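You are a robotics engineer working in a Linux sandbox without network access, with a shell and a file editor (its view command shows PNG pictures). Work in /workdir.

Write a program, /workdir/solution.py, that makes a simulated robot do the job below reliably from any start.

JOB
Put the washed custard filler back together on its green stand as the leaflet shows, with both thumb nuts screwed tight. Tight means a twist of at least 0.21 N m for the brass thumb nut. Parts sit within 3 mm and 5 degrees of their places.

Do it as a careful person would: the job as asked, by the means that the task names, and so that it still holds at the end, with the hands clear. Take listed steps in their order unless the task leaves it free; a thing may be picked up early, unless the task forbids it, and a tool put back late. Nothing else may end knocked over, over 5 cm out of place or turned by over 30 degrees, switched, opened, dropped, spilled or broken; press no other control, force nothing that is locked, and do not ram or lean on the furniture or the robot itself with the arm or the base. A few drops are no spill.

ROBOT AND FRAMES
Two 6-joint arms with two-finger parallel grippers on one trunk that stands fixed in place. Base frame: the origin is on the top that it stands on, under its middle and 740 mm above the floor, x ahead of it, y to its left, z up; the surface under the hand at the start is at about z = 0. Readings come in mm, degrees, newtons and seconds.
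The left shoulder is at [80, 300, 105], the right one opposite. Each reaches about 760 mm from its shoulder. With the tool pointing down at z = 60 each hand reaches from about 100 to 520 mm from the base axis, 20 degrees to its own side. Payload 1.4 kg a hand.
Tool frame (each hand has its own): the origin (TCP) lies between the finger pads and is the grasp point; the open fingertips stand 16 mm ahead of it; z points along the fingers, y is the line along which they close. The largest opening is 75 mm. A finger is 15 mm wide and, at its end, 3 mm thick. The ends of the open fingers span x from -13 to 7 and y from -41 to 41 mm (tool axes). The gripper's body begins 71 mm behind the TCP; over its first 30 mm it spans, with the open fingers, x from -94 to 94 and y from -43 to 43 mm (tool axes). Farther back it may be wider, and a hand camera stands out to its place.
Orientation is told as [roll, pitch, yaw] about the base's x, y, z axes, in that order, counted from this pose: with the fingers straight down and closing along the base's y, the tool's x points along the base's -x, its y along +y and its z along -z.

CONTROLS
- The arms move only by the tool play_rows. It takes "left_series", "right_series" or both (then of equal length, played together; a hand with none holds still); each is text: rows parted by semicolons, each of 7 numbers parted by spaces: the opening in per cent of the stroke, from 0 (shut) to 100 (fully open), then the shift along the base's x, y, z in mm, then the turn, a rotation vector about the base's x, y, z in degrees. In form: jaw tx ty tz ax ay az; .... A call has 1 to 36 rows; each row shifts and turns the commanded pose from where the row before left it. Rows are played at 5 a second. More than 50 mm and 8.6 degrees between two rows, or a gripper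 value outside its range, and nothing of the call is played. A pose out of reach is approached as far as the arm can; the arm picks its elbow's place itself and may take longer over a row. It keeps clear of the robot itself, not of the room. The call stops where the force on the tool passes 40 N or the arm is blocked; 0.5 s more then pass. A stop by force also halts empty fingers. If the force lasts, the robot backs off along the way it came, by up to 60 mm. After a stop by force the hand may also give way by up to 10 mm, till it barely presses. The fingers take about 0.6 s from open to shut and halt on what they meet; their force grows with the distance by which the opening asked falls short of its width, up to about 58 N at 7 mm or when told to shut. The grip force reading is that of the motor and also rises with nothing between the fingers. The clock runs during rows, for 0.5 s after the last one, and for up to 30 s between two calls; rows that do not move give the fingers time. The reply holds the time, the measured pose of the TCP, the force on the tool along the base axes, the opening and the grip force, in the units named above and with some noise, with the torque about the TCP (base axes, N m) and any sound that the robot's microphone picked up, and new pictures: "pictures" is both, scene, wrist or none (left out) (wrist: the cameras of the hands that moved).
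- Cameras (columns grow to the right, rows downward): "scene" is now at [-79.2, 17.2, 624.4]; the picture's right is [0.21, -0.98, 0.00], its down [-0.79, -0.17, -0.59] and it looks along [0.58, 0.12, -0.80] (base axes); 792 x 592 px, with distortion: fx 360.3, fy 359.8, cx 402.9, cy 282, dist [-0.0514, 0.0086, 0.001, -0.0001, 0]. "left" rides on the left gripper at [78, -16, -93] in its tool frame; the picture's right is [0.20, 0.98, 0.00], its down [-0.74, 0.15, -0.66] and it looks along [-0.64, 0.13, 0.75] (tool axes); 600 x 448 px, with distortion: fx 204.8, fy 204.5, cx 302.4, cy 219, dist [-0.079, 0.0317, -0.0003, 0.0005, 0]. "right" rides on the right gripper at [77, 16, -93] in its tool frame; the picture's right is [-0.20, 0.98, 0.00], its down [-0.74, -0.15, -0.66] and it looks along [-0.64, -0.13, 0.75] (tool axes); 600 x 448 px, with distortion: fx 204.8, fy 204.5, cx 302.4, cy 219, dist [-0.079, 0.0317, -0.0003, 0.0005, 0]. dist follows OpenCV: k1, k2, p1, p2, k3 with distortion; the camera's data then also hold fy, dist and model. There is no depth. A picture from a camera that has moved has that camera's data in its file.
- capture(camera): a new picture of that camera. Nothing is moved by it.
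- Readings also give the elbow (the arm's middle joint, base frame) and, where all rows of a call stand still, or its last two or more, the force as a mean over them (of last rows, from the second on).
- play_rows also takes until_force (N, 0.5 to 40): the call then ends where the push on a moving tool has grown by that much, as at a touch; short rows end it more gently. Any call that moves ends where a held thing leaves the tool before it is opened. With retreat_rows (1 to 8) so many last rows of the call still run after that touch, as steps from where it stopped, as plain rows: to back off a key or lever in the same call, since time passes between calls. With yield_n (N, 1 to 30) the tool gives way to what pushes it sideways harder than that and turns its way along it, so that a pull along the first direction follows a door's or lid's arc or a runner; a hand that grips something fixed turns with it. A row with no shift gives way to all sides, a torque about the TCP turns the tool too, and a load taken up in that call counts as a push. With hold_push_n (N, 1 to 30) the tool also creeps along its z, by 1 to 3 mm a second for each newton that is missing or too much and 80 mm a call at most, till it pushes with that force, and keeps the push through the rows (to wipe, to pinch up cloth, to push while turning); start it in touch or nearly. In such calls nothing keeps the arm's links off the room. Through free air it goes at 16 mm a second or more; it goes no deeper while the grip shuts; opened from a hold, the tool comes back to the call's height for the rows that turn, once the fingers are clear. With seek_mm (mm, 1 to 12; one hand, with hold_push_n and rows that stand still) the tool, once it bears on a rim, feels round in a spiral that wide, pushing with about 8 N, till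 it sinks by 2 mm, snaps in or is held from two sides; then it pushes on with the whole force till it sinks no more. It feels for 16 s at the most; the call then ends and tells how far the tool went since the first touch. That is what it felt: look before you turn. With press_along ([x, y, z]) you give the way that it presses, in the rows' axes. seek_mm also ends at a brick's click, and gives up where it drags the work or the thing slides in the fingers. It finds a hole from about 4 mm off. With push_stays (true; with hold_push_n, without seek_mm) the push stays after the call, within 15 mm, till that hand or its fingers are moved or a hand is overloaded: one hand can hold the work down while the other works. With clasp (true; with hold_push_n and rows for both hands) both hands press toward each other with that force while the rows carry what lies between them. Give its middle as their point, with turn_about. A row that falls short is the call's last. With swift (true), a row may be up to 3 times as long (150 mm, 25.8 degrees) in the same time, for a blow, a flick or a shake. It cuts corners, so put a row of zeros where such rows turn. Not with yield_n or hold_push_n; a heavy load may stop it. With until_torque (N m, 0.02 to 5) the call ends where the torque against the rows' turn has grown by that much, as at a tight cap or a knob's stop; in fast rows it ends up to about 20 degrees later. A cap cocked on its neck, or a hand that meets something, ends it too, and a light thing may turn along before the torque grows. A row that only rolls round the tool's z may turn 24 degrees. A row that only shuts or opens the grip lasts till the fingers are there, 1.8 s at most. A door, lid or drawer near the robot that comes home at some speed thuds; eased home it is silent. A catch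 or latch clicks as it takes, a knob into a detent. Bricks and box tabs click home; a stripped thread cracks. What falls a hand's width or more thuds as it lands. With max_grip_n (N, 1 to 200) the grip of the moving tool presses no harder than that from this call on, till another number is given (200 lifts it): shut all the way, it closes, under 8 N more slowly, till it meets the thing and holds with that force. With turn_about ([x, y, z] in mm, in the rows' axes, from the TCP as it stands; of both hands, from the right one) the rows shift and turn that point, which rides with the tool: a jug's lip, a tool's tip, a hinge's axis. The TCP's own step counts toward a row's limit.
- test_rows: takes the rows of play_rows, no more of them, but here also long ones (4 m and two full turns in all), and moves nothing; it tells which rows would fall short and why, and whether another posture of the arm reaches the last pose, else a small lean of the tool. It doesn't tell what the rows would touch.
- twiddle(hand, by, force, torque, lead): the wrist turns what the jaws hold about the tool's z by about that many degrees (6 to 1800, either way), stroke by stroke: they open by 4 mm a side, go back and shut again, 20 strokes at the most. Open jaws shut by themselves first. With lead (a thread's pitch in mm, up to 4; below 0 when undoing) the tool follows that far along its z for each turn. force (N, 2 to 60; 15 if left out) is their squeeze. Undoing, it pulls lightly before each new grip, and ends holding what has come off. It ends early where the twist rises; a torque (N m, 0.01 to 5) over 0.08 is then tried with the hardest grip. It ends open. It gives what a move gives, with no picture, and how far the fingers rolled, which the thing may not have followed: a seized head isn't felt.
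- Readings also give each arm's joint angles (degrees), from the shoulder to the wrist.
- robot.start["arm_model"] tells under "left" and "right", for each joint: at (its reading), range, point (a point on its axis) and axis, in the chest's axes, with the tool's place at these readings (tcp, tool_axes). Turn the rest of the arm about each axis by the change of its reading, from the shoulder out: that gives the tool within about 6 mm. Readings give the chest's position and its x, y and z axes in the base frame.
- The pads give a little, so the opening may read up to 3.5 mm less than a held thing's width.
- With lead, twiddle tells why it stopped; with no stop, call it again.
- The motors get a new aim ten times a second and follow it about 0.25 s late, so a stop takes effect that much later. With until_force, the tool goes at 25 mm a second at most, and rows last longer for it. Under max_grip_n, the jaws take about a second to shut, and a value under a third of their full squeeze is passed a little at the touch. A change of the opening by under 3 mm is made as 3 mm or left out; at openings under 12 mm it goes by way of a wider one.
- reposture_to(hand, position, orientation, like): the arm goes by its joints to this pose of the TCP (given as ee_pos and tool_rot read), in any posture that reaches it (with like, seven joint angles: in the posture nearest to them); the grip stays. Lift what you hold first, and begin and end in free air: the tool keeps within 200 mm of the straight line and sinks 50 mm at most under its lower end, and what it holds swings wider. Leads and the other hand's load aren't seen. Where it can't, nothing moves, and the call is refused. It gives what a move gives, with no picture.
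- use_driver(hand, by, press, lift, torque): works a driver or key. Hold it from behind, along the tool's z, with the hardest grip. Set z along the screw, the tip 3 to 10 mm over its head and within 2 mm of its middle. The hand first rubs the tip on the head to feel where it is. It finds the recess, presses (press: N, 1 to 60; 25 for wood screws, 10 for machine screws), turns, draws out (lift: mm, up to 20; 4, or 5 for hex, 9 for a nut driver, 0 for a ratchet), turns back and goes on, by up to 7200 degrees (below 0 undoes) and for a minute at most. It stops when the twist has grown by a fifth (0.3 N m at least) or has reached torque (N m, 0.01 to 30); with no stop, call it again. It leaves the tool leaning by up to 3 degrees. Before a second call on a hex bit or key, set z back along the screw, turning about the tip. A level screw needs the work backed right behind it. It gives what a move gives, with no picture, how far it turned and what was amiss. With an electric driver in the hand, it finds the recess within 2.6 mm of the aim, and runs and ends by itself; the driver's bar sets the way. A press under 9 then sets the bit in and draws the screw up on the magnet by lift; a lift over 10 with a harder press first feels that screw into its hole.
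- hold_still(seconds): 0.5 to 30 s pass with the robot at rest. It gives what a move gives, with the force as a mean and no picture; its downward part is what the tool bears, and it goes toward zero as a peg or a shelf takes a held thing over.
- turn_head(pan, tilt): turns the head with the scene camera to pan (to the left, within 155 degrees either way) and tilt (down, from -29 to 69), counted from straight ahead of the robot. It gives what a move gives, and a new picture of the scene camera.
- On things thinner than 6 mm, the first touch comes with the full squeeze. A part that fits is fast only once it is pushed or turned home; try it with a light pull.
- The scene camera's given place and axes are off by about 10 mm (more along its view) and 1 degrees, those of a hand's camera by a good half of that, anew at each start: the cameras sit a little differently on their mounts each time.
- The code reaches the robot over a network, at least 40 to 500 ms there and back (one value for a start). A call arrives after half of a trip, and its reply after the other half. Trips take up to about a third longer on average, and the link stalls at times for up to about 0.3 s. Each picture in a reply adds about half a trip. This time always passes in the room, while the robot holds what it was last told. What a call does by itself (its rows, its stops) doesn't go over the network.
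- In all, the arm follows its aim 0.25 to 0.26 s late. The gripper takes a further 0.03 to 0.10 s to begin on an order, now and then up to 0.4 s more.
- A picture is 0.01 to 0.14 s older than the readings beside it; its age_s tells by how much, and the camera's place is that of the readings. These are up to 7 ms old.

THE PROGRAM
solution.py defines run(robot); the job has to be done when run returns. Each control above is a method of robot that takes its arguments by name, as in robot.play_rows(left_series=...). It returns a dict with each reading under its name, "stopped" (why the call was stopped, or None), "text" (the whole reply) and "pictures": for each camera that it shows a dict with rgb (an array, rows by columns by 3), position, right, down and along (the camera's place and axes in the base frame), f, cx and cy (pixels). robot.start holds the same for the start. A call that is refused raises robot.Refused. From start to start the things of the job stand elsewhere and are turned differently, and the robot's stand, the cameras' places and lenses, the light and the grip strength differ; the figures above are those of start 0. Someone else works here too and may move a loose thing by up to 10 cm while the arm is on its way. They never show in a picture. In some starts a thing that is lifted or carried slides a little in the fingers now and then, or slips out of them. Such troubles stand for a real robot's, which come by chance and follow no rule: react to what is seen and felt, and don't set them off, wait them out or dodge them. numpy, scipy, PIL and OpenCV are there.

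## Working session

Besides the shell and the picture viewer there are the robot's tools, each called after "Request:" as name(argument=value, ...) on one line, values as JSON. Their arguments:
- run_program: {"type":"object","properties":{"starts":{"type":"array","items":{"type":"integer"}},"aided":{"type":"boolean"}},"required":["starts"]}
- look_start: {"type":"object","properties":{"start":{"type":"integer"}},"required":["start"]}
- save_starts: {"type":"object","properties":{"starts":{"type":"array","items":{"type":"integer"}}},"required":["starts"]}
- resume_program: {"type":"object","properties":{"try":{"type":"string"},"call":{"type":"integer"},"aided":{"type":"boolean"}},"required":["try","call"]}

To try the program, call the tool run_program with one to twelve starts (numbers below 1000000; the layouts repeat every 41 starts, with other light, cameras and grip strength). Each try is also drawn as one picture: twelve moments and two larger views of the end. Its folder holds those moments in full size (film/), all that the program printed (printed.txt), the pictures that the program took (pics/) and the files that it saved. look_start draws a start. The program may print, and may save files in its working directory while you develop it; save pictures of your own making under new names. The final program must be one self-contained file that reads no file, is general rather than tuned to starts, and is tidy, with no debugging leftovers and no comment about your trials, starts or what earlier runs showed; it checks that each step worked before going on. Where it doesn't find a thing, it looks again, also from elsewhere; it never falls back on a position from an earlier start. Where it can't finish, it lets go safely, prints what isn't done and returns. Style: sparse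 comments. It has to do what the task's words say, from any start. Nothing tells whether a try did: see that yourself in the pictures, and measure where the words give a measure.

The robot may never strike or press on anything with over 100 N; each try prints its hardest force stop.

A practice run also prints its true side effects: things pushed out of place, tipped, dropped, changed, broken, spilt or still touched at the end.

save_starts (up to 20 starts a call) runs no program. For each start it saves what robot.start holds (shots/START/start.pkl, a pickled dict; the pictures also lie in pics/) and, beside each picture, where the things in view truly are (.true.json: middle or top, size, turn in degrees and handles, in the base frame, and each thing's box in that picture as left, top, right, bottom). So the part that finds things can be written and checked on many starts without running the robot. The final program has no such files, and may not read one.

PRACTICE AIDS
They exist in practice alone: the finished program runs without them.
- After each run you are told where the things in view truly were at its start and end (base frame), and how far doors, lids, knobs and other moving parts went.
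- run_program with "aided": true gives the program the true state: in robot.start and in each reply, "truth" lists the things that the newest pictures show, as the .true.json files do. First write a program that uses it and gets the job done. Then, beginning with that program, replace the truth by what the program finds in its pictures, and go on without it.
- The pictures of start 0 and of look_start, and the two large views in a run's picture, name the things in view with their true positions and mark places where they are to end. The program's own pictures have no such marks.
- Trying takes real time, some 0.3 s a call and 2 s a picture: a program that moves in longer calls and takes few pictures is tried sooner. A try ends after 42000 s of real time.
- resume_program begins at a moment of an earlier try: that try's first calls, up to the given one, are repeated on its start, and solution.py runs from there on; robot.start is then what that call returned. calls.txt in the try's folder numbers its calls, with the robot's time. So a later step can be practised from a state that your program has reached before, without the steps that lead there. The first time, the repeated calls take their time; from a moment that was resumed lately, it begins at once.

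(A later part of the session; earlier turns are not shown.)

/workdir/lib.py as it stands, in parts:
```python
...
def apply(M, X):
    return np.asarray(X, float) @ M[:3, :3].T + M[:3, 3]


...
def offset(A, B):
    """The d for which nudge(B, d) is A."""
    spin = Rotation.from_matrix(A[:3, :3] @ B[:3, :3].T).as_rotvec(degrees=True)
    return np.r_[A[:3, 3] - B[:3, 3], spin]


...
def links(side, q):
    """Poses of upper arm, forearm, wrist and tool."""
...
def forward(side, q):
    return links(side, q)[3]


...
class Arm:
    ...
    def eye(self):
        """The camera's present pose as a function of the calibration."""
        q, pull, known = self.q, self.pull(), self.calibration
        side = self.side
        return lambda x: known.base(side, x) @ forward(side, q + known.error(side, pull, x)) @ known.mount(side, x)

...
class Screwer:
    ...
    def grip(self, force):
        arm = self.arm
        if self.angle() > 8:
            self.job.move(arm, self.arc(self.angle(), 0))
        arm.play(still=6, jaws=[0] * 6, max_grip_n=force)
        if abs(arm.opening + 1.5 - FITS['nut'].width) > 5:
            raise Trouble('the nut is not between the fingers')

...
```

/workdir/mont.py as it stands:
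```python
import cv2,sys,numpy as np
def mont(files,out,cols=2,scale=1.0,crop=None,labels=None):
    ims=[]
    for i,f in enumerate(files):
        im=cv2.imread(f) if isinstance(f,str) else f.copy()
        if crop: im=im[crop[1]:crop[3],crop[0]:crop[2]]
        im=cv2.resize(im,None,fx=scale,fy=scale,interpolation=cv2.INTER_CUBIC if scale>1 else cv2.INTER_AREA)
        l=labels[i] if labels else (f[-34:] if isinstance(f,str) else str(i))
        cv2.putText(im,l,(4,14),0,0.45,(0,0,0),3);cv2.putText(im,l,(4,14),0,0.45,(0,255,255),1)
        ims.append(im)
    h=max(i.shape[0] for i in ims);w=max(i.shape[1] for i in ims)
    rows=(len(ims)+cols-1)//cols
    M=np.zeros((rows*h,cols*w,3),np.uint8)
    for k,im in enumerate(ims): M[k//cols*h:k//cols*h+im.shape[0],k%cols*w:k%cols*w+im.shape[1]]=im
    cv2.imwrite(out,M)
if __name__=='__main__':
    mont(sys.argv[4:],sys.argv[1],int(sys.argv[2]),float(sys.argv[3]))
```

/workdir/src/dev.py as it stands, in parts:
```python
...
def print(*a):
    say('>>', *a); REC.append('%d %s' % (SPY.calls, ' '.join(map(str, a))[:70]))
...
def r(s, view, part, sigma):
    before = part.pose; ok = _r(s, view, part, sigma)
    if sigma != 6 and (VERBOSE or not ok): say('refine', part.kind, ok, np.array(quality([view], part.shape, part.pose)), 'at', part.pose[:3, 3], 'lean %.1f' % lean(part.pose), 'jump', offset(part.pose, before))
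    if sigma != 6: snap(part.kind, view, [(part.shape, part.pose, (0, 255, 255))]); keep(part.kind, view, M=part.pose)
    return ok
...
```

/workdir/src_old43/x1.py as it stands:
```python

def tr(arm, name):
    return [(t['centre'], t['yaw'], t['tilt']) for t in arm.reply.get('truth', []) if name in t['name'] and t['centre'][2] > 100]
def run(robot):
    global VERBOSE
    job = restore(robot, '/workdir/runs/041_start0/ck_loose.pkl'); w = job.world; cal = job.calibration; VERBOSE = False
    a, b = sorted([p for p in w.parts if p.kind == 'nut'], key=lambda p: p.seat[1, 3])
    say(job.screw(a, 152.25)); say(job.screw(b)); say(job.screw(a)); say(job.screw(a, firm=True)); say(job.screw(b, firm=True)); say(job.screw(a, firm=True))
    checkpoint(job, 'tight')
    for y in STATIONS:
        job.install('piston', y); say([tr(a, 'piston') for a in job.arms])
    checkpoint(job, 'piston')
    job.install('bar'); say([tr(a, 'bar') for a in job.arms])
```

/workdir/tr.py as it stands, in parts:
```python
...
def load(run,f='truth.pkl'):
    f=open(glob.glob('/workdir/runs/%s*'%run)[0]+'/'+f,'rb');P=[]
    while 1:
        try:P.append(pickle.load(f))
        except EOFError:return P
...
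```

```bash
cd /workdir && cat log.sh tr.py off.py ed.py; cut -c1-170 runs/046_start4/log.txt | head -120
```

```text
#!/bin/bash
# log.sh RUNPREFIX [grep pattern]
for d in /workdir/runs/$1*; do echo "== $(basename $d)"; cat $d/log.txt | sed 's/  */ /g; s/\[ /[/g; s/ \]/]/g; s/array//g; s/np.float64//g; s/np\.//g; s/\.0,/,/g' | tr -d "'" | grep -E "${2:-.}" | cut -c1-${3:-200}; done
import pickle,sys,numpy as np,glob
def load(run,f='truth.pkl'):
    f=open(glob.glob('/workdir/runs/%s*'%run)[0]+'/'+f,'rb');P=[]
    while 1:
        try:P.append(pickle.load(f))
        except EOFError:return P
if __name__=='__main__':
    # tr.py RUN name from to : true place in the stand's frame (foot) of things whose place changes
    run,name,a,b=sys.argv[1:5];S=None;seen=set();last=-1
    for c,p,T in load(run):
        for t in T:
            if 'stand' in t['name']: S=t
        for t in T:
            k=(t['name'],*t['centre'],t['tilt'])
            if name in t['name'] and k not in seen:
                seen.add(k)
                if int(a)<=c<=int(b):
                    y=np.radians(S['yaw']+90);d=np.subtract(t['centre'],S['centre'])
                    print(c,'p%d'%p,t['name'].split()[-1],[int(v) for v in t['centre']],'rel %.0f %.0f'%(d[0]*np.cos(y)+d[1]*np.sin(y),-d[0]*np.sin(y)+d[1]*np.cos(y)),'yaw %.0f tilt %.0f'%(t['yaw'],t['tilt']))
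"""offline: job = at('033_start0','barrel')"""
import os,sys,subprocess
os.chdir('/workdir')
import glob
src=''.join(open(p).read() for p in sorted(glob.glob('/workdir/src/p*.py')))+open('/workdir/src/dev.py').read()
exec(compile(src,'offsrc','exec'))
print=builtins.print
from mont import mont
class Dummy:
    Refused=Exception; start=None
def at(run,tag):
    os.makedirs('/tmp/off',exist_ok=True); os.chdir('/tmp/off')
    return restore(Dummy(),'/workdir/runs/%s/ck_%s.pkl'%(run,tag))
def sub(f,*pairs):
    f='/workdir/src/'+f;s=open(f).read()
    for a,b in zip(pairs[::2],pairs[1::2]):
        if s.count(a)!=1: print('!! %d matches in %s: %s'%(s.count(a),f,a[:70]))
        else: s=s.replace(a,b)
    open(f,'w').write(s)
def add(f,t): open('/workdir/src/'+f,'a').write(t)
def func(f,text):
    """replace (or append) the def/class whose header starts text"""
    import re
    f='/workdir/src/'+f;s=open(f).read();text=text.strip('\n')+'\n';head=text.split('\n')[0];ind=len(head)-len(head.lstrip());key=re.match(r'\s*(def \w+\(|class \w+)',head).group(0)
    L=s.split('\n');I=[i for i,l in enumerate(L) if l.startswith(key)]
    if len(I)>1: print('!! ambiguous',key);return
    if not I: s=s.rstrip('\n')+'\n'+('\n' if ind else '\n\n')+text
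    else:
        i=I[0];j=i+1
        while j<len(L) and (not L[j].strip() or len(L[j])-len(L[j].lstrip())>ind): j+=1
        while not L[j-1].strip(): j-=1
        s='\n'.join(L[:i]+text.rstrip('\n').split('\n')+L[j:])
    open(f,'w').write(s)
[3 12s p1] scan head ['gasket', 'plate', 'rack', 'bar', 'valve', 'piston', 'barrel', 'nut', 'nozzle'] -> [] 3.4s
[16 78s p12] scan head ['gasket', 'plate', 'rack', 'bar', 'valve', 'piston', 'barrel', 'nut', 'nozzle'] -> [] 3.3s
[16 78s p12] parts [('gasket', 303, -411, 17, 1.5), ('plate', 394, -411, 16, 1.3), ('rack', 324, 200, -1, 1.5), ('bar', 544, -459, 3, 1.4), ('valve', 294, 129, 25, 2.4), 
[16 78s p12] checkpoint ready
[26 110s p15] pick ('gasket', 'right', [302.0, -413.0, 16.0], '10/1')
[43 161s p21] on_seat ('gasket', 0.0, -3.2)
[43 161s p21] checkpoint gasket
[52 186s p23] pick ('nozzle', 'right', [183.0, -102.0, 1.0], '10')
[224 782s p54] >> the nozzle does not go in
[231 805s p56] gauge False [-0.12 -0.    0.26] jump [-0.  0.  0.  0. -0. -0.] stand [ 362.07 -105.86] 173.59
[232 810s p56] !! play_rows stopped in row 17 (right hand): the held thing left the tool; the commanded pose is now the measured one {}
[236 822s p57] weigh nozzle False [ 0.07 -0.07  0.3 ] jump [0. 0. 0. 0. 0. 0.] foot [ 31.3  -86.54  89.28] up [-4.96  0.89]
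[236 822s p57] >> the nozzle is not in the fingers
[241 839s p60] !! play_rows None {'heard': 'thud'}
[241 839s p60] on_seat ('nozzle', -76.0, 29.0)
[263 880s p62] push False
[265 883s p63] on_seat ('nozzle', -76.0, 3.0)
[283 916s p65] push False
[285 920s p66] on_seat ('nozzle', -76.0, -1.4)
[295 946s p69] pick ('nozzle', 'right', [146.0, -6.0, -0.0], '10')
[308 974s p73] on_seat ('nozzle', 76.0, 0.9)
[318 1002s p76] pick ('nozzle', 'left', [305.0, 379.0, -0.0], '24')
[329 1030s p79] on_seat ('nozzle', 0.0, 17.2)
[345 1060s p81] push False
[347 1063s p82] on_seat ('nozzle', 0.0, 13.0)
[363 1093s p84] push True
[365 1097s p85] on_seat ('nozzle', 0.0, -0.0)
[365 1097s p85] checkpoint nozzle
[374 1127s p88] pick ('valve', 'right', [293.0, 129.0, 25.0], '18')
[383 1146s p91] on_seat ('valve', 76.0, 0.7)
[392 1171s p94] pick ('valve', 'left', [295.0, 199.0, 25.0], '17')
[409 1218s p100] on_seat ('valve', -76.0, None)
[409 1218s p100] >> the valve is not in its place
[411 1225s p101] scan hand ['valve'] -> ['valve'] 0.5s
[418 1242s p103] pick ('valve', 'left', [295.0, 270.0, 24.0], '17')
[434 1283s p109] on_seat ('valve', -76.0, -9.8)
[434 1283s p109] scan hand ['valve'] -> ['valve'] 1.0s
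[436 1291s p110] adopt valve [265. -43.  41.] lean 0 match 1.42
[436 1291s p110] scan head ['valve'] -> [] 0.3s
[443 1311s p113] >> the valve is not in the fingers
[447 1317s p114] adopt valve [260. -61.  41.] lean 0 match 1.31
[447 1317s p114] scan hand ['valve'] -> [] 0.1s
[453 1331s p116] >> the valve is not in the fingers
[457 1336s p117] scan hand ['valve'] -> ['valve'] 0.1s
[459 1342s p118] scan head ['valve'] -> ['valve'] 0.3s
[460 1344s p119] scan head ['valve'] -> ['valve'] 0.2s
[461 1346s p120] scan head ['valve'] -> ['valve'] 0.3s
[462 1350s p121] scan hand ['valve'] -> ['valve'] 0.1s
[464 1361s p122] scan hand ['valve'] -> ['valve'] 0.2s
[465 1368s p123] scan hand ['valve'] -> ['valve'] 0.2s
[467 1377s p124] scan hand ['valve'] -> ['valve'] 0.1s
[469 1387s p125] scan hand ['valve'] -> ['valve'] 0.0s
[471 1397s p126] scan hand ['valve'] -> ['valve'] 0.1s
[473 1406s p127] scan hand ['valve'] -> ['valve'] 0.3s
[475 1416s p128] scan hand ['valve'] -> ['valve'] 0.2s
[476 1423s p129] scan hand ['valve'] -> ['valve'] 0.0s
[478 1435s p130] scan hand ['valve'] -> ['valve'] 0.0s
[479 1439s p131] scan hand ['valve'] -> ['valve'] 0.0s
[480 1444s p132] scan hand ['valve'] -> ['valve'] 0.0s
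[481 1448s p133] scan hand ['valve'] -> ['valve'] 0.0s
[481 1448s p133] >> a valve is not to be found
[483 1450s p134] scan hand ['valve'] -> ['valve'] 0.0s
[485 1456s p135] scan head ['valve'] -> ['valve'] 0.3s
[486 1458s p136] adopt valve [340. -85.  41.] lean 0 match 1.03
[486 1458s p136] scan head ['valve'] -> [] 0.2s
[486 1458s p136] >> no way to bring the valve
[487 1478s p137] scan head ['valve'] -> ['valve'] 0.3s
[488 1480s p138] scan head ['valve'] -> ['valve'] 0.2s
[489 1482s p139] scan head ['valve'] -> ['valve'] 0.3s
[490 1486s p140] scan hand ['valve'] -> ['valve'] 0.1s
[491 1491s p141] scan hand ['valve'] -> ['valve'] 0.1s
[493 1500s p142] scan hand ['valve'] -> ['valve'] 0.4s
[494 1505s p143] scan hand ['valve'] -> ['valve'] 0.1s
[496 1515s p144] scan hand ['valve'] -> ['valve'] 0.1s
[498 1524s p145] adopt valve [275. -17.  41.] lean 0 match 1.01
[498 1524s p145] scan hand ['valve'] -> [] 0.2s
[500 1534s p146] refine valve False [0.03 0.   1.  ] at [274.55 -17.46  23.95] lean 0.0 jump [0. 0. 0. 0. 0. 0.]
[503 1542s p148] refine valve False [-0.07  0.42  1.  ] at [274.27 -56.34  22.65] lean 0.1 jump [0. 0. 0. 0. 0. 0.]
[503 1542s p148] >> the valve has shifted
[510 1557s p150] >> the valve is not in the fingers
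[514 1563s p151] adopt valve [260. -62.  41.] lean 0 match 1.09
[514 1563s p151] scan hand ['valve'] -> [] 0.1s
[517 1570s p153] refine valve False [0.16 0.54 1.  ] at [268.89 -66.74  23.5 ] lean 0.0 jump [0. 0. 0. 0. 0. 0.]
[520 1577s p153] >> the valve is not in the fingers
[524 1582s p154] scan hand ['valve'] -> ['valve'] 0.1s
[526 1588s p155] scan head ['valve'] -> ['valve'] 0.2s
[527 1590s p156] scan head ['valve'] -> ['valve'] 0.2s
[528 1592s p157] scan head ['valve'] -> ['valve'] 0.2s
[529 1597s p158] adopt valve [271. -71.  41.] lean 0 match 1.24
[529 1597s p158] scan hand ['valve'] -> [] 0.1s
[536 1614s p160] >> the valve is not in the fingers
[540 1620s p161] adopt valve [259. -59.  41.] lean 0 match 1.35
[540 1620s p161] scan hand ['valve'] -> [] 0.2s
[544 1633s p164] refine valve False [-0.15 -0.08  1.  ] at [273.1  -69.39  23.11] lean 0.1 jump [0. 0. 0. 0. 0. 0.]
[544 1633s p164] >> the valve has shifted
[548 1644s p166] refine valve False [-0.12 -0.1   1.  ] at [274.09 -67.81  22.21] lean 0.1 jump [0. 0. 0. 0. 0. 0.]
[548 1644s p166] >> the valve has shifted
[552 1656s p168] refine valve False [-0.05 -0.11  1.  ] at [275.   -66.42  20.94] lean 0.1 jump [0. 0. 0. 0. 0. 0.]
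[552 1656s p168] >> the valve has shifted
[556 1667s p170] refine valve False [-0.07 -0.11  1.  ] at [275.88 -65.58  19.74] lean 0.1 jump [0. 0. 0. 0. 0. 0.]
[556 1667s p170] >> the valve has shifted
[556 1667s p170] >> Giving up: too many tries have failed
[557 1672s p170] >> Not done: 1 x valve not in place, 3 x barrel not in place, 1 x plate not in place, 2 x nut not in place, 3 x piston not in place, 1 x bar not in place
```

```bash
cd /workdir && cut -c1-170 runs/046_start5/log.txt | head -70; ls runs/046_start5 runs/046_start5/v | head -80
```

```text
[3 12s p1] scan head ['gasket', 'plate', 'rack', 'bar', 'valve', 'piston', 'barrel', 'nut', 'nozzle'] -> [] 3.4s
[16 76s p12] scan head ['gasket', 'plate', 'rack', 'bar', 'valve', 'piston', 'barrel', 'nut', 'nozzle'] -> [] 3.2s
[16 76s p12] parts [('gasket', 304, -410, 17, 1.5), ('plate', 396, -411, 15, 1.4), ('rack', 328, 200, -1, 1.5), ('bar', 544, -430, 0, 1.6), ('valve', 297, 130, 25, 2.5), 
[16 76s p12] checkpoint ready
[24 103s p15] pick ('gasket', 'right', [303.0, -411.0, 20.0], '-17/12')
[49 164s p21] on_seat ('gasket', 0.0, 1.1)
[49 164s p21] checkpoint gasket
[59 194s p23] pick ('nozzle', 'left', [174.0, 212.0, 1.0], '17')
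[69 218s p26] on_seat ('nozzle', 76.0, -0.2)
[72 229s p28] refine nozzle False [ 0.14 -0.02  1.  ] at [274.34 320.27   0.2 ] lean 0.3 jump [0. 0. 0. 0. 0. 0.]
[72 229s p28] refine nozzle False [ 0.14 -0.02  1.  ] at [274.34 320.27   0.2 ] lean 0.3 jump [0. 0. 0. 0. 0. 0.]
[72 229s p28] >> the nozzle is not where it was
[74 235s p29] scan hand ['nozzle'] -> ['nozzle'] 1.1s
[81 253s p31] pick ('nozzle', 'left', [525.0, 110.0, 1.0], '24')
[101 299s p36] on_seat ('nozzle', 0.0, 13.1)
[116 325s p38] push False
[118 329s p39] on_seat ('nozzle', 0.0, 11.3)
[134 357s p41] push False
[136 361s p42] on_seat ('nozzle', 0.0, 10.3)
[151 386s p44] push False
[153 390s p45] >> the nozzle is not right down
[155 392s p46] on_seat ('nozzle', 0.0, 9.5)
[170 417s p47] push True
[172 420s p48] on_seat ('nozzle', 0.0, 0.4)
[172 420s p48] scan hand ['nozzle'] -> ['nozzle'] 1.2s
[174 429s p49] scan head ['nozzle'] -> ['nozzle'] 1.3s
[175 432s p50] scan head ['nozzle'] -> ['nozzle'] 1.3s
[176 435s p51] scan head ['nozzle'] -> ['nozzle'] 1.3s
[177 440s p52] scan hand ['nozzle'] -> ['nozzle'] 1.2s
[178 445s p53] scan hand ['nozzle'] -> ['nozzle'] 1.0s
[179 451s p54] scan hand ['nozzle'] -> ['nozzle'] 1.2s
[180 457s p55] scan hand ['nozzle'] -> ['nozzle'] 1.2s
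[181 465s p56] scan hand ['nozzle'] -> ['nozzle'] 1.2s
[182 472s p57] scan hand ['nozzle'] -> ['nozzle'] 1.2s
[183 478s p58] scan hand ['nozzle'] -> ['nozzle'] 1.2s
[184 484s p59] scan hand ['nozzle'] -> ['nozzle'] 1.2s
[186 494s p60] scan hand ['nozzle'] -> ['nozzle'] 1.1s
[187 500s p61] scan hand ['nozzle'] -> ['nozzle'] 1.2s
[188 506s p62] scan hand ['nozzle'] -> ['nozzle'] 1.2s
[189 511s p63] scan hand ['nozzle'] -> ['nozzle'] 1.1s
[190 518s p64] scan hand ['nozzle'] -> ['nozzle'] 1.2s
[190 518s p64] >> a nozzle is not to be found
[192 522s p65] scan hand ['nozzle'] -> ['nozzle'] 1.2s
[194 529s p66] scan head ['nozzle'] -> ['nozzle'] 1.3s
[195 532s p67] scan head ['nozzle'] -> ['nozzle'] 1.3s
[196 536s p68] scan head ['nozzle'] -> ['nozzle'] 1.3s
[197 542s p69] scan hand ['nozzle'] -> ['nozzle'] 1.2s
[198 546s p70] scan hand ['nozzle'] -> ['nozzle'] 1.0s
[199 552s p71] scan hand ['nozzle'] -> ['nozzle'] 0.9s
[200 558s p72] scan hand ['nozzle'] -> ['nozzle'] 0.6s
[201 566s p73] scan hand ['nozzle'] -> ['nozzle'] 1.1s
[202 571s p74] scan hand ['nozzle'] -> ['nozzle'] 1.1s
[203 577s p75] scan hand ['nozzle'] -> ['nozzle'] 1.0s
[204 586s p76] scan hand ['nozzle'] -> ['nozzle'] 1.2s
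[206 595s p77] scan hand ['nozzle'] -> ['nozzle'] 1.2s
[207 601s p78] scan hand ['nozzle'] -> ['nozzle'] 1.2s
[208 610s p79] scan hand ['nozzle'] -> ['nozzle'] 1.3s
[209 614s p80] scan hand ['nozzle'] -> ['nozzle'] 1.3s
[211 625s p81] scan hand ['nozzle'] -> ['nozzle'] 0.9s
[211 625s p81] >> a nozzle is not to be found
[213 628s p82] scan hand ['nozzle'] -> ['nozzle'] 0.8s
[215 638s p83] scan head ['nozzle'] -> ['nozzle'] 1.3s
[216 641s p84] scan head ['nozzle'] -> ['nozzle'] 1.4s
[217 644s p85] scan head ['nozzle'] -> ['nozzle'] 1.3s
[218 649s p86] adopt nozzle [ 621. -427.   26.] lean 0 match 1.08
[218 649s p86] scan hand ['nozzle'] -> [] 1.2s
[220 659s p87] refine nozzle False [-0.03  0.05  1.  ] at [ 620.58 -427.15    0.28] lean 0.2 jump [0. 0. 0. 0. 0. 0.]
[220 659s p87] refine nozzle False [-0.03  0.05  1.  ] at [ 620.58 -427.15    0.28] lean 0.2 jump [0. 0. 0. 0. 0. 0.]
[220 659s p87] >> the nozzle is not where it was
[222 662s p88] scan hand ['nozzle'] -> ['nozzle'] 0.4s
runs/046_start5:
calls.txt
ck_gasket.pkl
ck_ready.pkl
film
film.png
log.txt
o
pics
plays.pkl
printed.txt
solution.py
truth.pkl
v

runs/046_start5/v:
001_scan.pkl
012_scan.pkl
013_gasket.pkl
015_gasket.pkl
016_held_gasket.pkl
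017_held_gasket.pkl
018_held_gasket.pkl
019_held_gasket.pkl
020_held_gasket.pkl
021_seat_gasket.pkl
022_nozzle.pkl
023_nozzle.pkl
024_held_nozzle.pkl
025_held_nozzle.pkl
026_seat_nozzle.pkl
027_nozzle.pkl
028_nozzle.pkl
029_nozzle.pkl
029_scan.pkl
031_nozzle.pkl
032_held_nozzle.pkl
033_held_nozzle.pkl
034_held_nozzle.pkl
035_held_nozzle.pkl
036_seat_nozzle.pkl
039_seat_nozzle.pkl
042_seat_nozzle.pkl
046_seat_nozzle.pkl
048_scan.pkl
048_seat_nozzle.pkl
049_scan.pkl
050_scan.pkl
051_scan.pkl
052_scan.pkl
053_scan.pkl
054_scan.pkl
055_scan.pkl
056_scan.pkl
057_scan.pkl
058_scan.pkl
059_scan.pkl
060_scan.pkl
061_scan.pkl
062_scan.pkl
063_scan.pkl
064_scan.pkl
065_scan.pkl
066_scan.pkl
067_scan.pkl
068_scan.pkl
069_scan.pkl
070_scan.pkl
071_scan.pkl
072_scan.pkl
073_scan.pkl
074_scan.pkl
075_scan.pkl
076_scan.pkl
077_scan.pkl
078_scan.pkl
079_scan.pkl
080_scan.pkl
081_scan.pkl
082_scan.pkl
```

```bash
cd /workdir && python tr.py 046_start5 nozzle 0 300; python - <<'E'
import pickle
from tr import load
P=load('046_start5')
print(P[0][2][:3])
E
python mont.py /tmp/a.png 2 0.7 runs/046_start5/o/028_nozzle.jpg runs/046_start5/o/049_scan.jpg runs/046_start5/o/052_scan.jpg runs/046_start5/o/053_scan.jpg
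```

```text
1 p0 nozzle [272, 320, 26] rel -42 408 yaw 9 tilt 0
1 p0 nozzle [523, 111, 26] rel 182 170 yaw -87 tilt 0
1 p0 nozzle [172, 212, 26] rel -154 313 yaw -100 tilt 0
58 p23 nozzle [172, 212, 26] rel -154 313 yaw -100 tilt 1
59 p23 nozzle [171, 213, 65] rel -155 314 yaw -100 tilt 1
60 p24 nozzle [351, -4, 125] rel -3 77 yaw -168 tilt 1
61 p24 nozzle [352, -5, 109] rel -2 76 yaw -167 tilt 1
62 p24 nozzle [351, -4, 106] rel -3 77 yaw -167 tilt 1
63 p24 nozzle [353, -6, 112] rel -1 75 yaw -167 tilt 0
65 p25 nozzle [353, -5, 103] rel -1 76 yaw -167 tilt 0
66 p25 nozzle [353, -5, 98] rel -1 76 yaw -167 tilt 0
68 p25 nozzle [353, -5, 74] rel -1 76 yaw -167 tilt 0
71 p27 nozzle [271, 397, 26] rel -33 485 yaw -8 tilt 180
80 p31 nozzle [523, 110, 26] rel 182 169 yaw -87 tilt 0
81 p31 nozzle [523, 110, 67] rel 182 169 yaw -87 tilt 0
82 p32 nozzle [362, -82, 127] rel -1 -2 yaw -125 tilt 1
83 p32 nozzle [362, -80, 106] rel -1 0 yaw -125 tilt 1
84 p32 nozzle [362, -80, 111] rel -1 0 yaw -125 tilt 0
85 p32 nozzle [362, -80, 113] rel -1 0 yaw -125 tilt 0
86 p32 nozzle [363, -80, 113] rel 0 0 yaw -125 tilt 0
88 p33 nozzle [362, -81, 113] rel -1 -1 yaw -125 tilt 1
89 p33 nozzle [361, -79, 112] rel -2 1 yaw -125 tilt 1
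90 p33 nozzle [363, -82, 113] rel -0 -2 yaw -125 tilt 1
91 p33 nozzle [364, -82, 117] rel 1 -2 yaw -125 tilt 1
93 p34 nozzle [363, -81, 108] rel -0 -1 yaw -125 tilt 0
96 p35 nozzle [363, -81, 113] rel -0 -1 yaw -125 tilt 1
97 p35 nozzle [361, -82, 102] rel -2 -2 yaw -125 tilt 1
98 p35 nozzle [362, -82, 102] rel -1 -2 yaw -125 tilt 1
99 p35 nozzle [362, -82, 101] rel -1 -2 yaw -125 tilt 1
100 p35 nozzle [363, -80, 87] rel 0 0 yaw -125 tilt 2
106 p38 nozzle [363, -80, 86] rel 0 0 yaw -125 tilt 2
107 p38 nozzle [363, -80, 86] rel 0 0 yaw -125 tilt 1
109 p38 nozzle [362, -79, 85] rel -1 1 yaw -125 tilt 9
112 p38 nozzle [362, -79, 84] rel -1 1 yaw -125 tilt 9
132 p41 nozzle [362, -79, 83] rel -1 1 yaw -125 tilt 8
134 p41 nozzle [362, -80, 83] rel -1 0 yaw -125 tilt 8
149 p44 nozzle [362, -80, 83] rel -1 0 yaw -125 tilt 7
150 p44 nozzle [362, -80, 82] rel -1 0 yaw -125 tilt 7
165 p47 nozzle [363, -80, 80] rel 0 0 yaw -124 tilt 5
166 p47 nozzle [362, -80, 74] rel -1 0 yaw -124 tilt 0
[{'name': 'custard filler stand', 'centre': [363.0, -80.0, 84.0], 'size': [280.0, 110.0, 168.0], 'yaw': -83.0, 'tilt': 0, 'foot_top_z': [0.0, 168.0]}, {'name': 'white nozzle', 'centre': [272.0, 320.0, 26.0], 'size': [32.0, 32.0, 51.0], 'yaw': 9.0, 'tilt': 0, 'foot_top_z': [0.0, 51.0]}, {'name': 'white nozzle', 'centre': [523.0, 111.0, 26.0], 'size': [32.0, 32.0, 51.0], 'yaw': -87.0, 'tilt': 0, 'foot_top_z': [0.0, 51.0]}]
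```

```bash
cd /workdir && for s in 3 4 5 0; do echo s$s; python tr.py 046_start$s gasket 24 60 | tail -12; done; python tr.py 046_start0 plate 470 520; cat plays.py
```

```text
s3
39 p17 gasket [366, 4, 174] rel -1 0 yaw 91 tilt 0
41 p18 gasket [366, 3, 170] rel -1 -1 yaw 91 tilt 1
42 p18 gasket [366, 6, 178] rel -1 2 yaw 91 tilt 0
43 p18 gasket [367, 4, 173] rel 0 0 yaw 91 tilt 1
44 p18 gasket [366, 4, 174] rel -1 0 yaw 91 tilt 1
45 p18 gasket [366, 5, 173] rel -1 1 yaw 91 tilt 1
46 p19 gasket [366, 5, 172] rel -1 1 yaw 91 tilt 1
47 p19 gasket [367, 4, 159] rel 0 0 yaw 91 tilt 1
48 p19 gasket [367, 4, 146] rel 0 0 yaw 91 tilt 5
50 p19 gasket [367, 4, 141] rel 0 0 yaw 91 tilt 5
52 p21 gasket [367, 4, 141] rel 0 0 yaw 91 tilt 6
53 p22 gasket [367, 4, 141] rel 0 0 yaw 91 tilt 11
s4
29 p16 gasket [364, -103, 172] rel 1 2 yaw 84 tilt 5
30 p16 gasket [364, -104, 171] rel 1 1 yaw 84 tilt 5
31 p16 gasket [363, -103, 171] rel -0 2 yaw 84 tilt 5
32 p16 gasket [363, -103, 172] rel -0 2 yaw 84 tilt 5
34 p17 gasket [363, -103, 172] rel -0 2 yaw 84 tilt 6
35 p17 gasket [363, -104, 173] rel -0 1 yaw 84 tilt 6
37 p18 gasket [363, -104, 164] rel -0 1 yaw 84 tilt 4
38 p18 gasket [363, -105, 142] rel 0 0 yaw 84 tilt 8
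42 p20 gasket [363, -105, 142] rel 0 0 yaw 84 tilt 9
43 p21 gasket [363, -105, 142] rel 0 0 yaw 84 tilt 11
53 p24 gasket [363, -105, 142] rel 0 0 yaw 84 tilt 18
54 p24 gasket [363, -105, 142] rel 0 0 yaw 84 tilt 21
s5
34 p17 gasket [362, -80, 173] rel -1 0 yaw -82 tilt 0
36 p18 gasket [362, -81, 173] rel -1 -1 yaw -82 tilt 1
37 p18 gasket [362, -80, 173] rel -1 0 yaw -82 tilt 1
38 p18 gasket [362, -81, 172] rel -1 -1 yaw -83 tilt 1
39 p18 gasket [362, -80, 174] rel -1 0 yaw -83 tilt 0
41 p19 gasket [362, -81, 170] rel -1 -1 yaw -82 tilt 2
42 p19 gasket [362, -82, 177] rel -1 -2 yaw -82 tilt 1
43 p19 gasket [362, -81, 173] rel -1 -1 yaw -83 tilt 0
44 p20 gasket [362, -81, 174] rel -1 -1 yaw -82 tilt 1
45 p20 gasket [362, -81, 162] rel -1 -1 yaw -83 tilt 0
46 p20 gasket [363, -80, 88] rel 0 0 yaw -83 tilt 2
48 p20 gasket [363, -80, 82] rel 0 0 yaw -83 tilt 0
s0
25 p14 gasket [254, -260, 60] rel -61 -310 yaw -90 tilt 0
26 p15 gasket [315, 47, 185] rel 0 -3 yaw -90 tilt 1
27 p15 gasket [317, 51, 170] rel 2 1 yaw -90 tilt 0
28 p15 gasket [317, 51, 172] rel 2 1 yaw -90 tilt 0
29 p15 gasket [315, 50, 174] rel 0 0 yaw -90 tilt 0
32 p16 gasket [315, 50, 164] rel 0 0 yaw -90 tilt 0
33 p16 gasket [315, 50, 90] rel 0 0 yaw -90 tilt 3
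35 p16 gasket [315, 50, 82] rel 0 0 yaw -90 tilt 0
472 p121 plate [313, 53, 183] rel -2 3 yaw -90 tilt 1
474 p121 plate [314, 51, 171] rel -1 1 yaw -90 tilt 1
476 p121 plate [314, 51, 170] rel -1 1 yaw -90 tilt 1
478 p122 plate [314, 51, 159] rel -1 1 yaw -90 tilt 1
495 p128 plate [315, 51, 193] rel 0 1 yaw -90 tilt 0
496 p129 plate [313, 51, 180] rel -2 1 yaw -90 tilt 0
497 p129 plate [315, 50, 173] rel 0 0 yaw -90 tilt 1
499 p130 plate [315, 51, 156] rel 0 1 yaw -90 tilt 1
500 p130 plate [315, 50, 149] rel 0 0 yaw -90 tilt 1
502 p130 plate [315, 51, 149] rel 0 1 yaw -90 tilt 0
import pickle,sys,numpy as np
from lib import *
np.set_printoptions(precision=1,suppress=True,linewidth=200)
def load(run):
    f=open('/workdir/runs/%s/plays.pkl'%run,'rb');P=[]
    while 1:
        try:P.append(pickle.load(f))
        except EOFError:return P
if __name__=='__main__':
    for p in load(sys.argv[1]):
        if int(sys.argv[2])<=p['call']<=int(sys.argv[3]): print(p['call'],p['side'],p['held'],forward(p['side'],p['q'])[:3,3],'F',p['force'],p['ok'])
```

View /tmp/a.png

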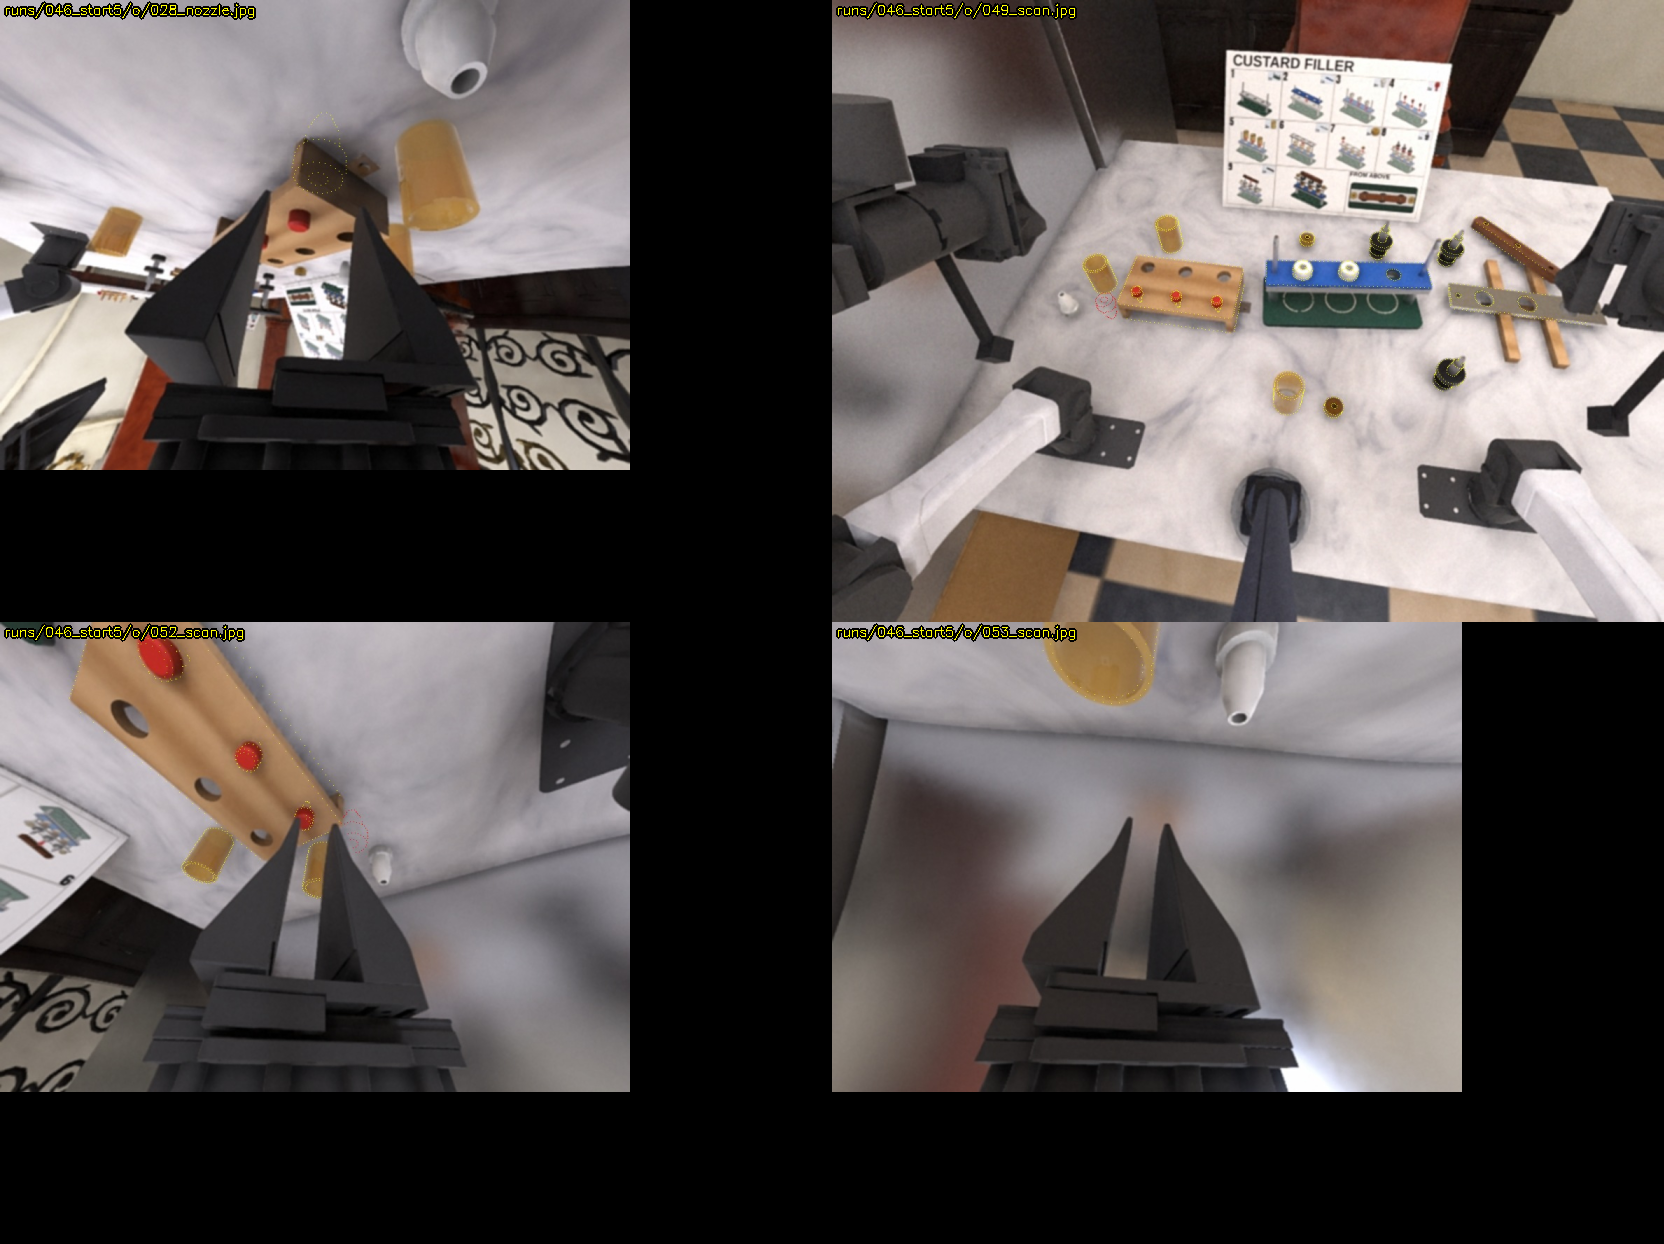

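```bash
cd /workdir && python plays.py 046_start5 68 74; sed -n 70,73p runs/046_start5/calls.txt | cut -c1-900; cat runs/046_start5/printed.txt | cut -c1-600 | tail -5; python plays.py 046_start5 103 117
```

```text
68 1 nozzle [351.8  -2.8 128.6] F [ 0.4 -0.2 -0.7] True
69 1 None [352.8  -2.2 167. ] F [-3.7  2.1 -2.2] True
70 1 None [267.2 319.9 129.2] F [1.4 0.1 0.8] True
71 1 None [273.2 324.3  91.8] F [ 0.  -1.1  1.1] True
72 1 None [271.8 320.2  82.6] F [-0.6  1.4  1.7] True
73 1 None [271.9 319.9  82.7] F [-0.2 -0.3  0.8] True
74 1 None [517.9 108.3 135.7] F [-3.5  1.9 -2.4] True
70 223.7 s play_rows
71 226.0 s play_rows
72 228.7 s play_rows
73 229.8 s play_rows
72 the nozzle is not where it was | 153 the nozzle is not right down | 190 a nozzle is not to be found | 211 a nozzle is not to be found | 220 the nozzle is not where it was | 239 the left hand has nowhere to look from | 239 a nozzle is not to be found | 254 the nozzle is not where it was | 272 the nozzle is not where it was | 284 the nozzle is not where it was | 300 the nozzle is not where it was | 311 the nozzle is not where it was | 335 the nozzle is not where it was | 344 the nozzle is not where it was | 344 Giving up: too many tries have failed | 345 Not done: 1 x nozzle not in place, 3 x
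103 1 None [360.1 -77.3 142. ] F [ 4.6 -3.1  1.7] True
104 1 None [360.9 -77.6 140.4] F [ 4.1 -5.2  2.4] True
105 1 None [360.6 -76.8 132.8] F [ 4.5 -4.   1.5] True
106 1 None [359.9 -76.2 131.6] F [ 2.3 -1.1  5.3] True
107 1 None [361.3 -75.3 130.4] F [ 2.  -1.8  9.3] True
108 1 None [358.8 -75.8 129. ] F [ 0.8 -2.2 13.3] True
109 1 None [358.  -71.7 125.9] F [ 0.3 -0.9 16.4] True
110 1 None [355.8 -72.8 125.8] F [-0.1 -0.4 15.3] True
111 1 None [356.8 -70.4 124.3] F [ 1.1 -1.1 21.1] True
112 1 None [356.4 -68.6 121.9] F [ 0.4  0.  20.9] True
113 1 None [355.7 -68.7 118.7] F [-0.4 -0.8 26. ] True
114 1 None [353.8 -70.1 118.7] F [ 0.7 -1.5 25.8] True
115 1 None [355.7 -68.5 115.6] F [ 0.1 -2.1 28.5] True
116 1 None [355.7 -68.7 115.4] F [ 1.2 -2.1 30.5] True
117 1 None [358.1 -72.  127.2] F [-1.   0.2  6.6] True
```

```bash
cd /workdir && cat src/x1.py
python - <<'E'
import pickle
d=pickle.load(open('/workdir/runs/049_start0/out.pkl','rb'));print(len(d),d[0])
E
```

```text
def run(robot):
    global VERBOSE
    VERBOSE = False; job = fresh(robot); arm = job.arms[1]; out = []
    def go(tag, path):
        aims, ways = arm.aims(path); q0 = arm.q; arm.play(aims, 1); out.append((tag, arm.aim.copy(), arm.q.copy(), ways, q0, np.array(path)))
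    n = 0
    while n < 22:
        M = pose(RNG.uniform([180, -480, 110], [600, -270, 200]), facing(RNG.uniform(-70, 70), RNG.uniform(5, 40))); q = joints(-1, M)
        if not arm.room(q) > 5 or M[0, 3] > 450 and M[1, 3] > -330: continue
        n += 1
        go('travel', arm.swing([arm.angles(), arm.run_up(shifted(M, 6 * UP))[0]]))
        for k in range(2):
            start, goal = arm.run_up(M)
            back = np.linspace(arm.angles(), start, int(abs(start - arm.angles()).max() / 1.5) + 3)[1:]
            go('settle', [*back, *np.linspace(start, goal, 6)])
        go('down', arm.straight(M, shifted(M, -20 * UP), 3))
    pickle.dump(out, open('out.pkl', 'wb'))
88 ('travel', array([-40.60726751, -19.54175266, 118.87935684,  47.6529233 ,
        72.4436046 , -24.87767414]), array([-40.13111392, -18.78082205, 117.93144977,  48.62365048,
        73.48608503, -23.99470946]), array([-1., -1.,  1., -1., -1., -1.]), array([ 0.4955625 , 25.9478446 , 73.82228844, 81.61875776, 89.27820581,
        0.89536619]), array([[ -1.20587279,  24.0858534 ,  75.65774125,  80.23396436,
         88.60335998,  -0.14610975],
       [ -3.82256292,  21.22223934,  78.4805411 ,  78.10424761,
         87.56549364,  -1.74782792],
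       [ -7.17145693,  17.55732699,  82.09321856,  75.37859218,
         86.23721089,  -3.79773987],
       [-11.06950384,  13.29144094,  86.29830425,  72.20598275,
         84.69111583,  -6.18379716],
       [-15.33365269,   8.62490574,  90.89832874,  68.73540397,
         82.99981257,  -8.79395134],
       [-19.78085251,   3.75804597,  95.69582264,  65.11584053,
         81.2359052 , -11.51615397],
       [-24.22805233,  -1.1088138 , 100.49331654,  61.49627709,
         79.47199784, -14.2383566 ],
       [-28.49220118,  -5.775349  , 105.09334104,  58.02569831,
         77.78069457, -16.84851078],
       [-32.39024809, -10.04123505, 109.29842672,  54.85308888,
         76.23459952, -19.23456808],
       [-35.7391421 , -13.7061474 , 112.91110419,  52.12743345,
         74.90631676, -21.28448003],
       [-38.35583223, -16.56976145, 115.73390403,  49.9977167 ,
         73.86845043, -22.8861982 ],
       [-40.05726751, -18.43175266, 117.56935684,  48.6129233 ,
         73.1936046 , -23.92767414]]))
```

```bash
cd /workdir && cat > /tmp/lf.py <<'E'
import pickle
from lib import *
np.set_printoptions(precision=2,suppress=True,linewidth=180)
D=[(s,)+r for s in (0,41,82) for r in pickle.load(open('/workdir/runs/049_start%d/out.pkl'%s,'rb'))]
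def torques(side,q):
    def h(q):
        u,f,w,t=links(side,q)
        return np.array([apply(u,[0,0,130])[2],apply(f,[120,0,55])[2],apply(w,[0,0,-30])[2],apply(t,[-44,0,-110])[2]])
    return np.degrees(np.array([(h(q+.01*e)-h(q))/.01 for e in np.eye(6)]))/1000
T=np.array([torques(-1,d[3]) for d in D]); L=np.array([d[2]-d[3] for d in D]); W=np.array([d[4] for d in D]); tag=np.array([d[1] for d in D]); S=np.array([d[0] for d in D])
for m in ([1.4,1,.7,1.2],[1,1,1,1],[1.5,1,.5,.8]):
  tau=T@np.array(m)*9.81
  print(m,'tau range',tau.min(0),tau.max(0))
  R=np.zeros_like(L)
  for j in range(6):
    A=np.c_[np.ones(len(L)),tau[:,j],W[:,j],W[:,j]*abs(tau[:,j])]
    ok=(W[:,j]!=0)&((tag!='down')|(np.array([abs(d[6][-1][j]-d[6][0][j]) for d in D])>.7))
    c=np.linalg.lstsq(A[ok],L[ok,j],rcond=1e-6)[0]; r=L[:,j]-A@c; R[:,j]=r
    print(j,c,'sd %.2f'%r[ok].std(),[(t,round((r*W[:,j])[ok&(tag==t)].mean(),2),round(r[ok&(tag==t)].std(),2)) for t in ('travel','settle','down') if (ok&(tag==t)).any()],[round((r*W[:,j])[ok&(S==s)].mean(),2) for s in (0,41,82)],[round(r[ok&(S==s)].mean(),2) for s in (0,41,82)])
  E=np.array([offset(forward(-1,d[3]+r),forward(-1,d[3])) for d,r in zip(D,R)])
  for t in ('travel','settle','down'): print(t,E[tag==t].mean(0),E[tag==t].std(0))
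E
./py /tmp/lf.py | sed 's/np.float64//g'
```

```text
[1.4, 1, 0.7, 1.2] tau range [  0.   -12.9   -6.98  -1.07  -0.33  -0.  ] [ 0.    0.15 -5.68 -0.01  0.4   0.  ]
0 [0.08 0.   0.35 0.  ] sd 0.16 [('travel', (-0.04), (0.16)), ('settle', (0.02), (0.15))] [(-0.03), (0.01), (0.02)] [(-0.03), (0.02), (0.02)]
1 [0.05 0.04 0.43 0.09] sd 0.24 [('travel', (-0.09), (0.32)), ('settle', (0.04), (0.19)), ('down', (0.06), (0.16))] [(0.01), (0.02), (-0.02)] [(-0.06), (0.02), (0.05)]
2 [-1.07 -0.17  1.82 -0.16] sd 0.39 [('travel', (-0.06), (0.57)), ('settle', (0.04), (0.33)), ('down', (-0.02), (0.21))] [(0.03), (-0.04), (0.02)] [(0.08), (-0.08), (0.0)]
3 [ 0.13  0.53  0.61 -0.07] sd 0.26 [('travel', (-0.02), (0.34)), ('settle', (0.02), (0.26)), ('down', (-0.01), (0.18))] [(-0.02), (-0.01), (0.03)] [(-0.02), (0.04), (-0.03)]
4 [0.06 0.31 0.73 0.41] sd 0.16 [('travel', (-0.02), (0.14)), ('settle', (0.01), (0.17))] [(-0.01), (-0.02), (0.04)] [(-0.02), (-0.01), (0.02)]
5 [0.01 0.   0.74 0.  ] sd 0.18 [('travel', (0.03), (0.18)), ('settle', (-0.01), (0.18))] [(-0.02), (0.01), (0.01)] [(-0.02), (0.01), (0.01)]
travel [ 0.17 -0.24  0.05  0.03  0.01 -0.05] [1.11 0.88 1.15 0.14 0.26 0.13]
settle [-0.03  0.02 -0.12 -0.01  0.02  0.03] [0.55 0.48 0.72 0.14 0.16 0.12]
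down [ 0.03 -0.04 -0.08  0.15 -0.03 -0.16] [0.47 0.65 0.86 0.15 0.17 0.16]
[1, 1, 1, 1] tau range [  0.   -12.88  -7.13  -0.97  -0.27  -0.  ] [ 0.   -0.18 -5.81 -0.01  0.33  0.  ]
0 [0.08 0.   0.35 0.  ] sd 0.16 [('travel', (-0.04), (0.16)), ('settle', (0.02), (0.15))] [(-0.03), (0.01), (0.02)] [(-0.03), (0.02), (0.02)]
1 [0.06 0.04 0.4  0.09] sd 0.24 [('travel', (-0.09), (0.32)), ('settle', (0.04), (0.2)), ('down', (0.06), (0.16))] [(0.01), (0.02), (-0.02)] [(-0.06), (0.02), (0.05)]
2 [-0.78 -0.12  1.69 -0.13] sd 0.39 [('travel', (-0.06), (0.57)), ('settle', (0.04), (0.33)), ('down', (-0.01), (0.21))] [(0.03), (-0.04), (0.02)] [(0.08), (-0.08), (0.0)]
3 [ 0.13  0.59  0.61 -0.07] sd 0.26 [('travel', (-0.02), (0.34)), ('settle', (0.02), (0.26)), ('down', (-0.01), (0.18))] [(-0.02), (-0.01), (0.03)] [(-0.02), (0.04), (-0.03)]
4 [0.06 0.38 0.73 0.49] sd 0.16 [('travel', (-0.02), (0.14)), ('settle', (0.01), (0.17))] [(-0.01), (-0.02), (0.04)] [(-0.02), (-0.01), (0.02)]
5 [0.01 0.   0.74 0.  ] sd 0.18 [('travel', (0.03), (0.18)), ('settle', (-0.01), (0.18))] [(-0.02), (0.01), (0.01)] [(-0.02), (0.01), (0.01)]
travel [ 0.17 -0.23  0.05  0.03  0.01 -0.05] [1.13 0.88 1.13 0.14 0.26 0.13]
settle [-0.03  0.02 -0.12 -0.01  0.02  0.03] [0.56 0.49 0.72 0.14 0.16 0.12]
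down [ 0.02 -0.03 -0.09  0.15 -0.03 -0.16] [0.48 0.65 0.86 0.15 0.17 0.16]
[1.5, 1, 0.5, 0.8] tau range [  0.   -10.26  -5.16  -0.72  -0.22  -0.  ] [ 0.    0.8  -4.17 -0.01  0.26  0.  ]
0 [0.08 0.   0.35 0.  ] sd 0.16 [('travel', (-0.04), (0.16)), ('settle', (0.02), (0.15))] [(-0.03), (0.01), (0.02)] [(-0.03), (0.02), (0.02)]
1 [0.04 0.05 0.49 0.1 ] sd 0.24 [('travel', (-0.09), (0.32)), ('settle', (0.04), (0.2)), ('down', (0.05), (0.17))] [(0.01), (0.02), (-0.02)] [(-0.06), (0.02), (0.05)]
2 [-0.7  -0.15  1.63 -0.17] sd 0.39 [('travel', (-0.06), (0.57)), ('settle', (0.04), (0.33)), ('down', (-0.01), (0.21))] [(0.03), (-0.04), (0.02)] [(0.08), (-0.08), (0.0)]
3 [ 0.13  0.79  0.61 -0.1 ] sd 0.26 [('travel', (-0.02), (0.34)), ('settle', (0.02), (0.26)), ('down', (-0.01), (0.18))] [(-0.02), (-0.01), (0.03)] [(-0.02), (0.04), (-0.03)]
4 [0.06 0.47 0.73 0.62] sd 0.16 [('travel', (-0.02), (0.14)), ('settle', (0.01), (0.17))] [(-0.01), (-0.02), (0.04)] [(-0.02), (-0.01), (0.02)]
5 [0.01 0.   0.74 0.  ] sd 0.18 [('travel', (0.03), (0.18)), ('settle', (-0.01), (0.18))] [(-0.02), (0.01), (0.01)] [(-0.02), (0.01), (0.01)]
travel [ 0.17 -0.23  0.06  0.03  0.   -0.05] [1.12 0.88 1.13 0.14 0.27 0.13]
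settle [-0.03  0.02 -0.12 -0.01  0.02  0.03] [0.56 0.49 0.74 0.14 0.16 0.12]
down [ 0.02 -0.03 -0.09  0.15 -0.03 -0.16] [0.48 0.65 0.88 0.15 0.17 0.16]
```

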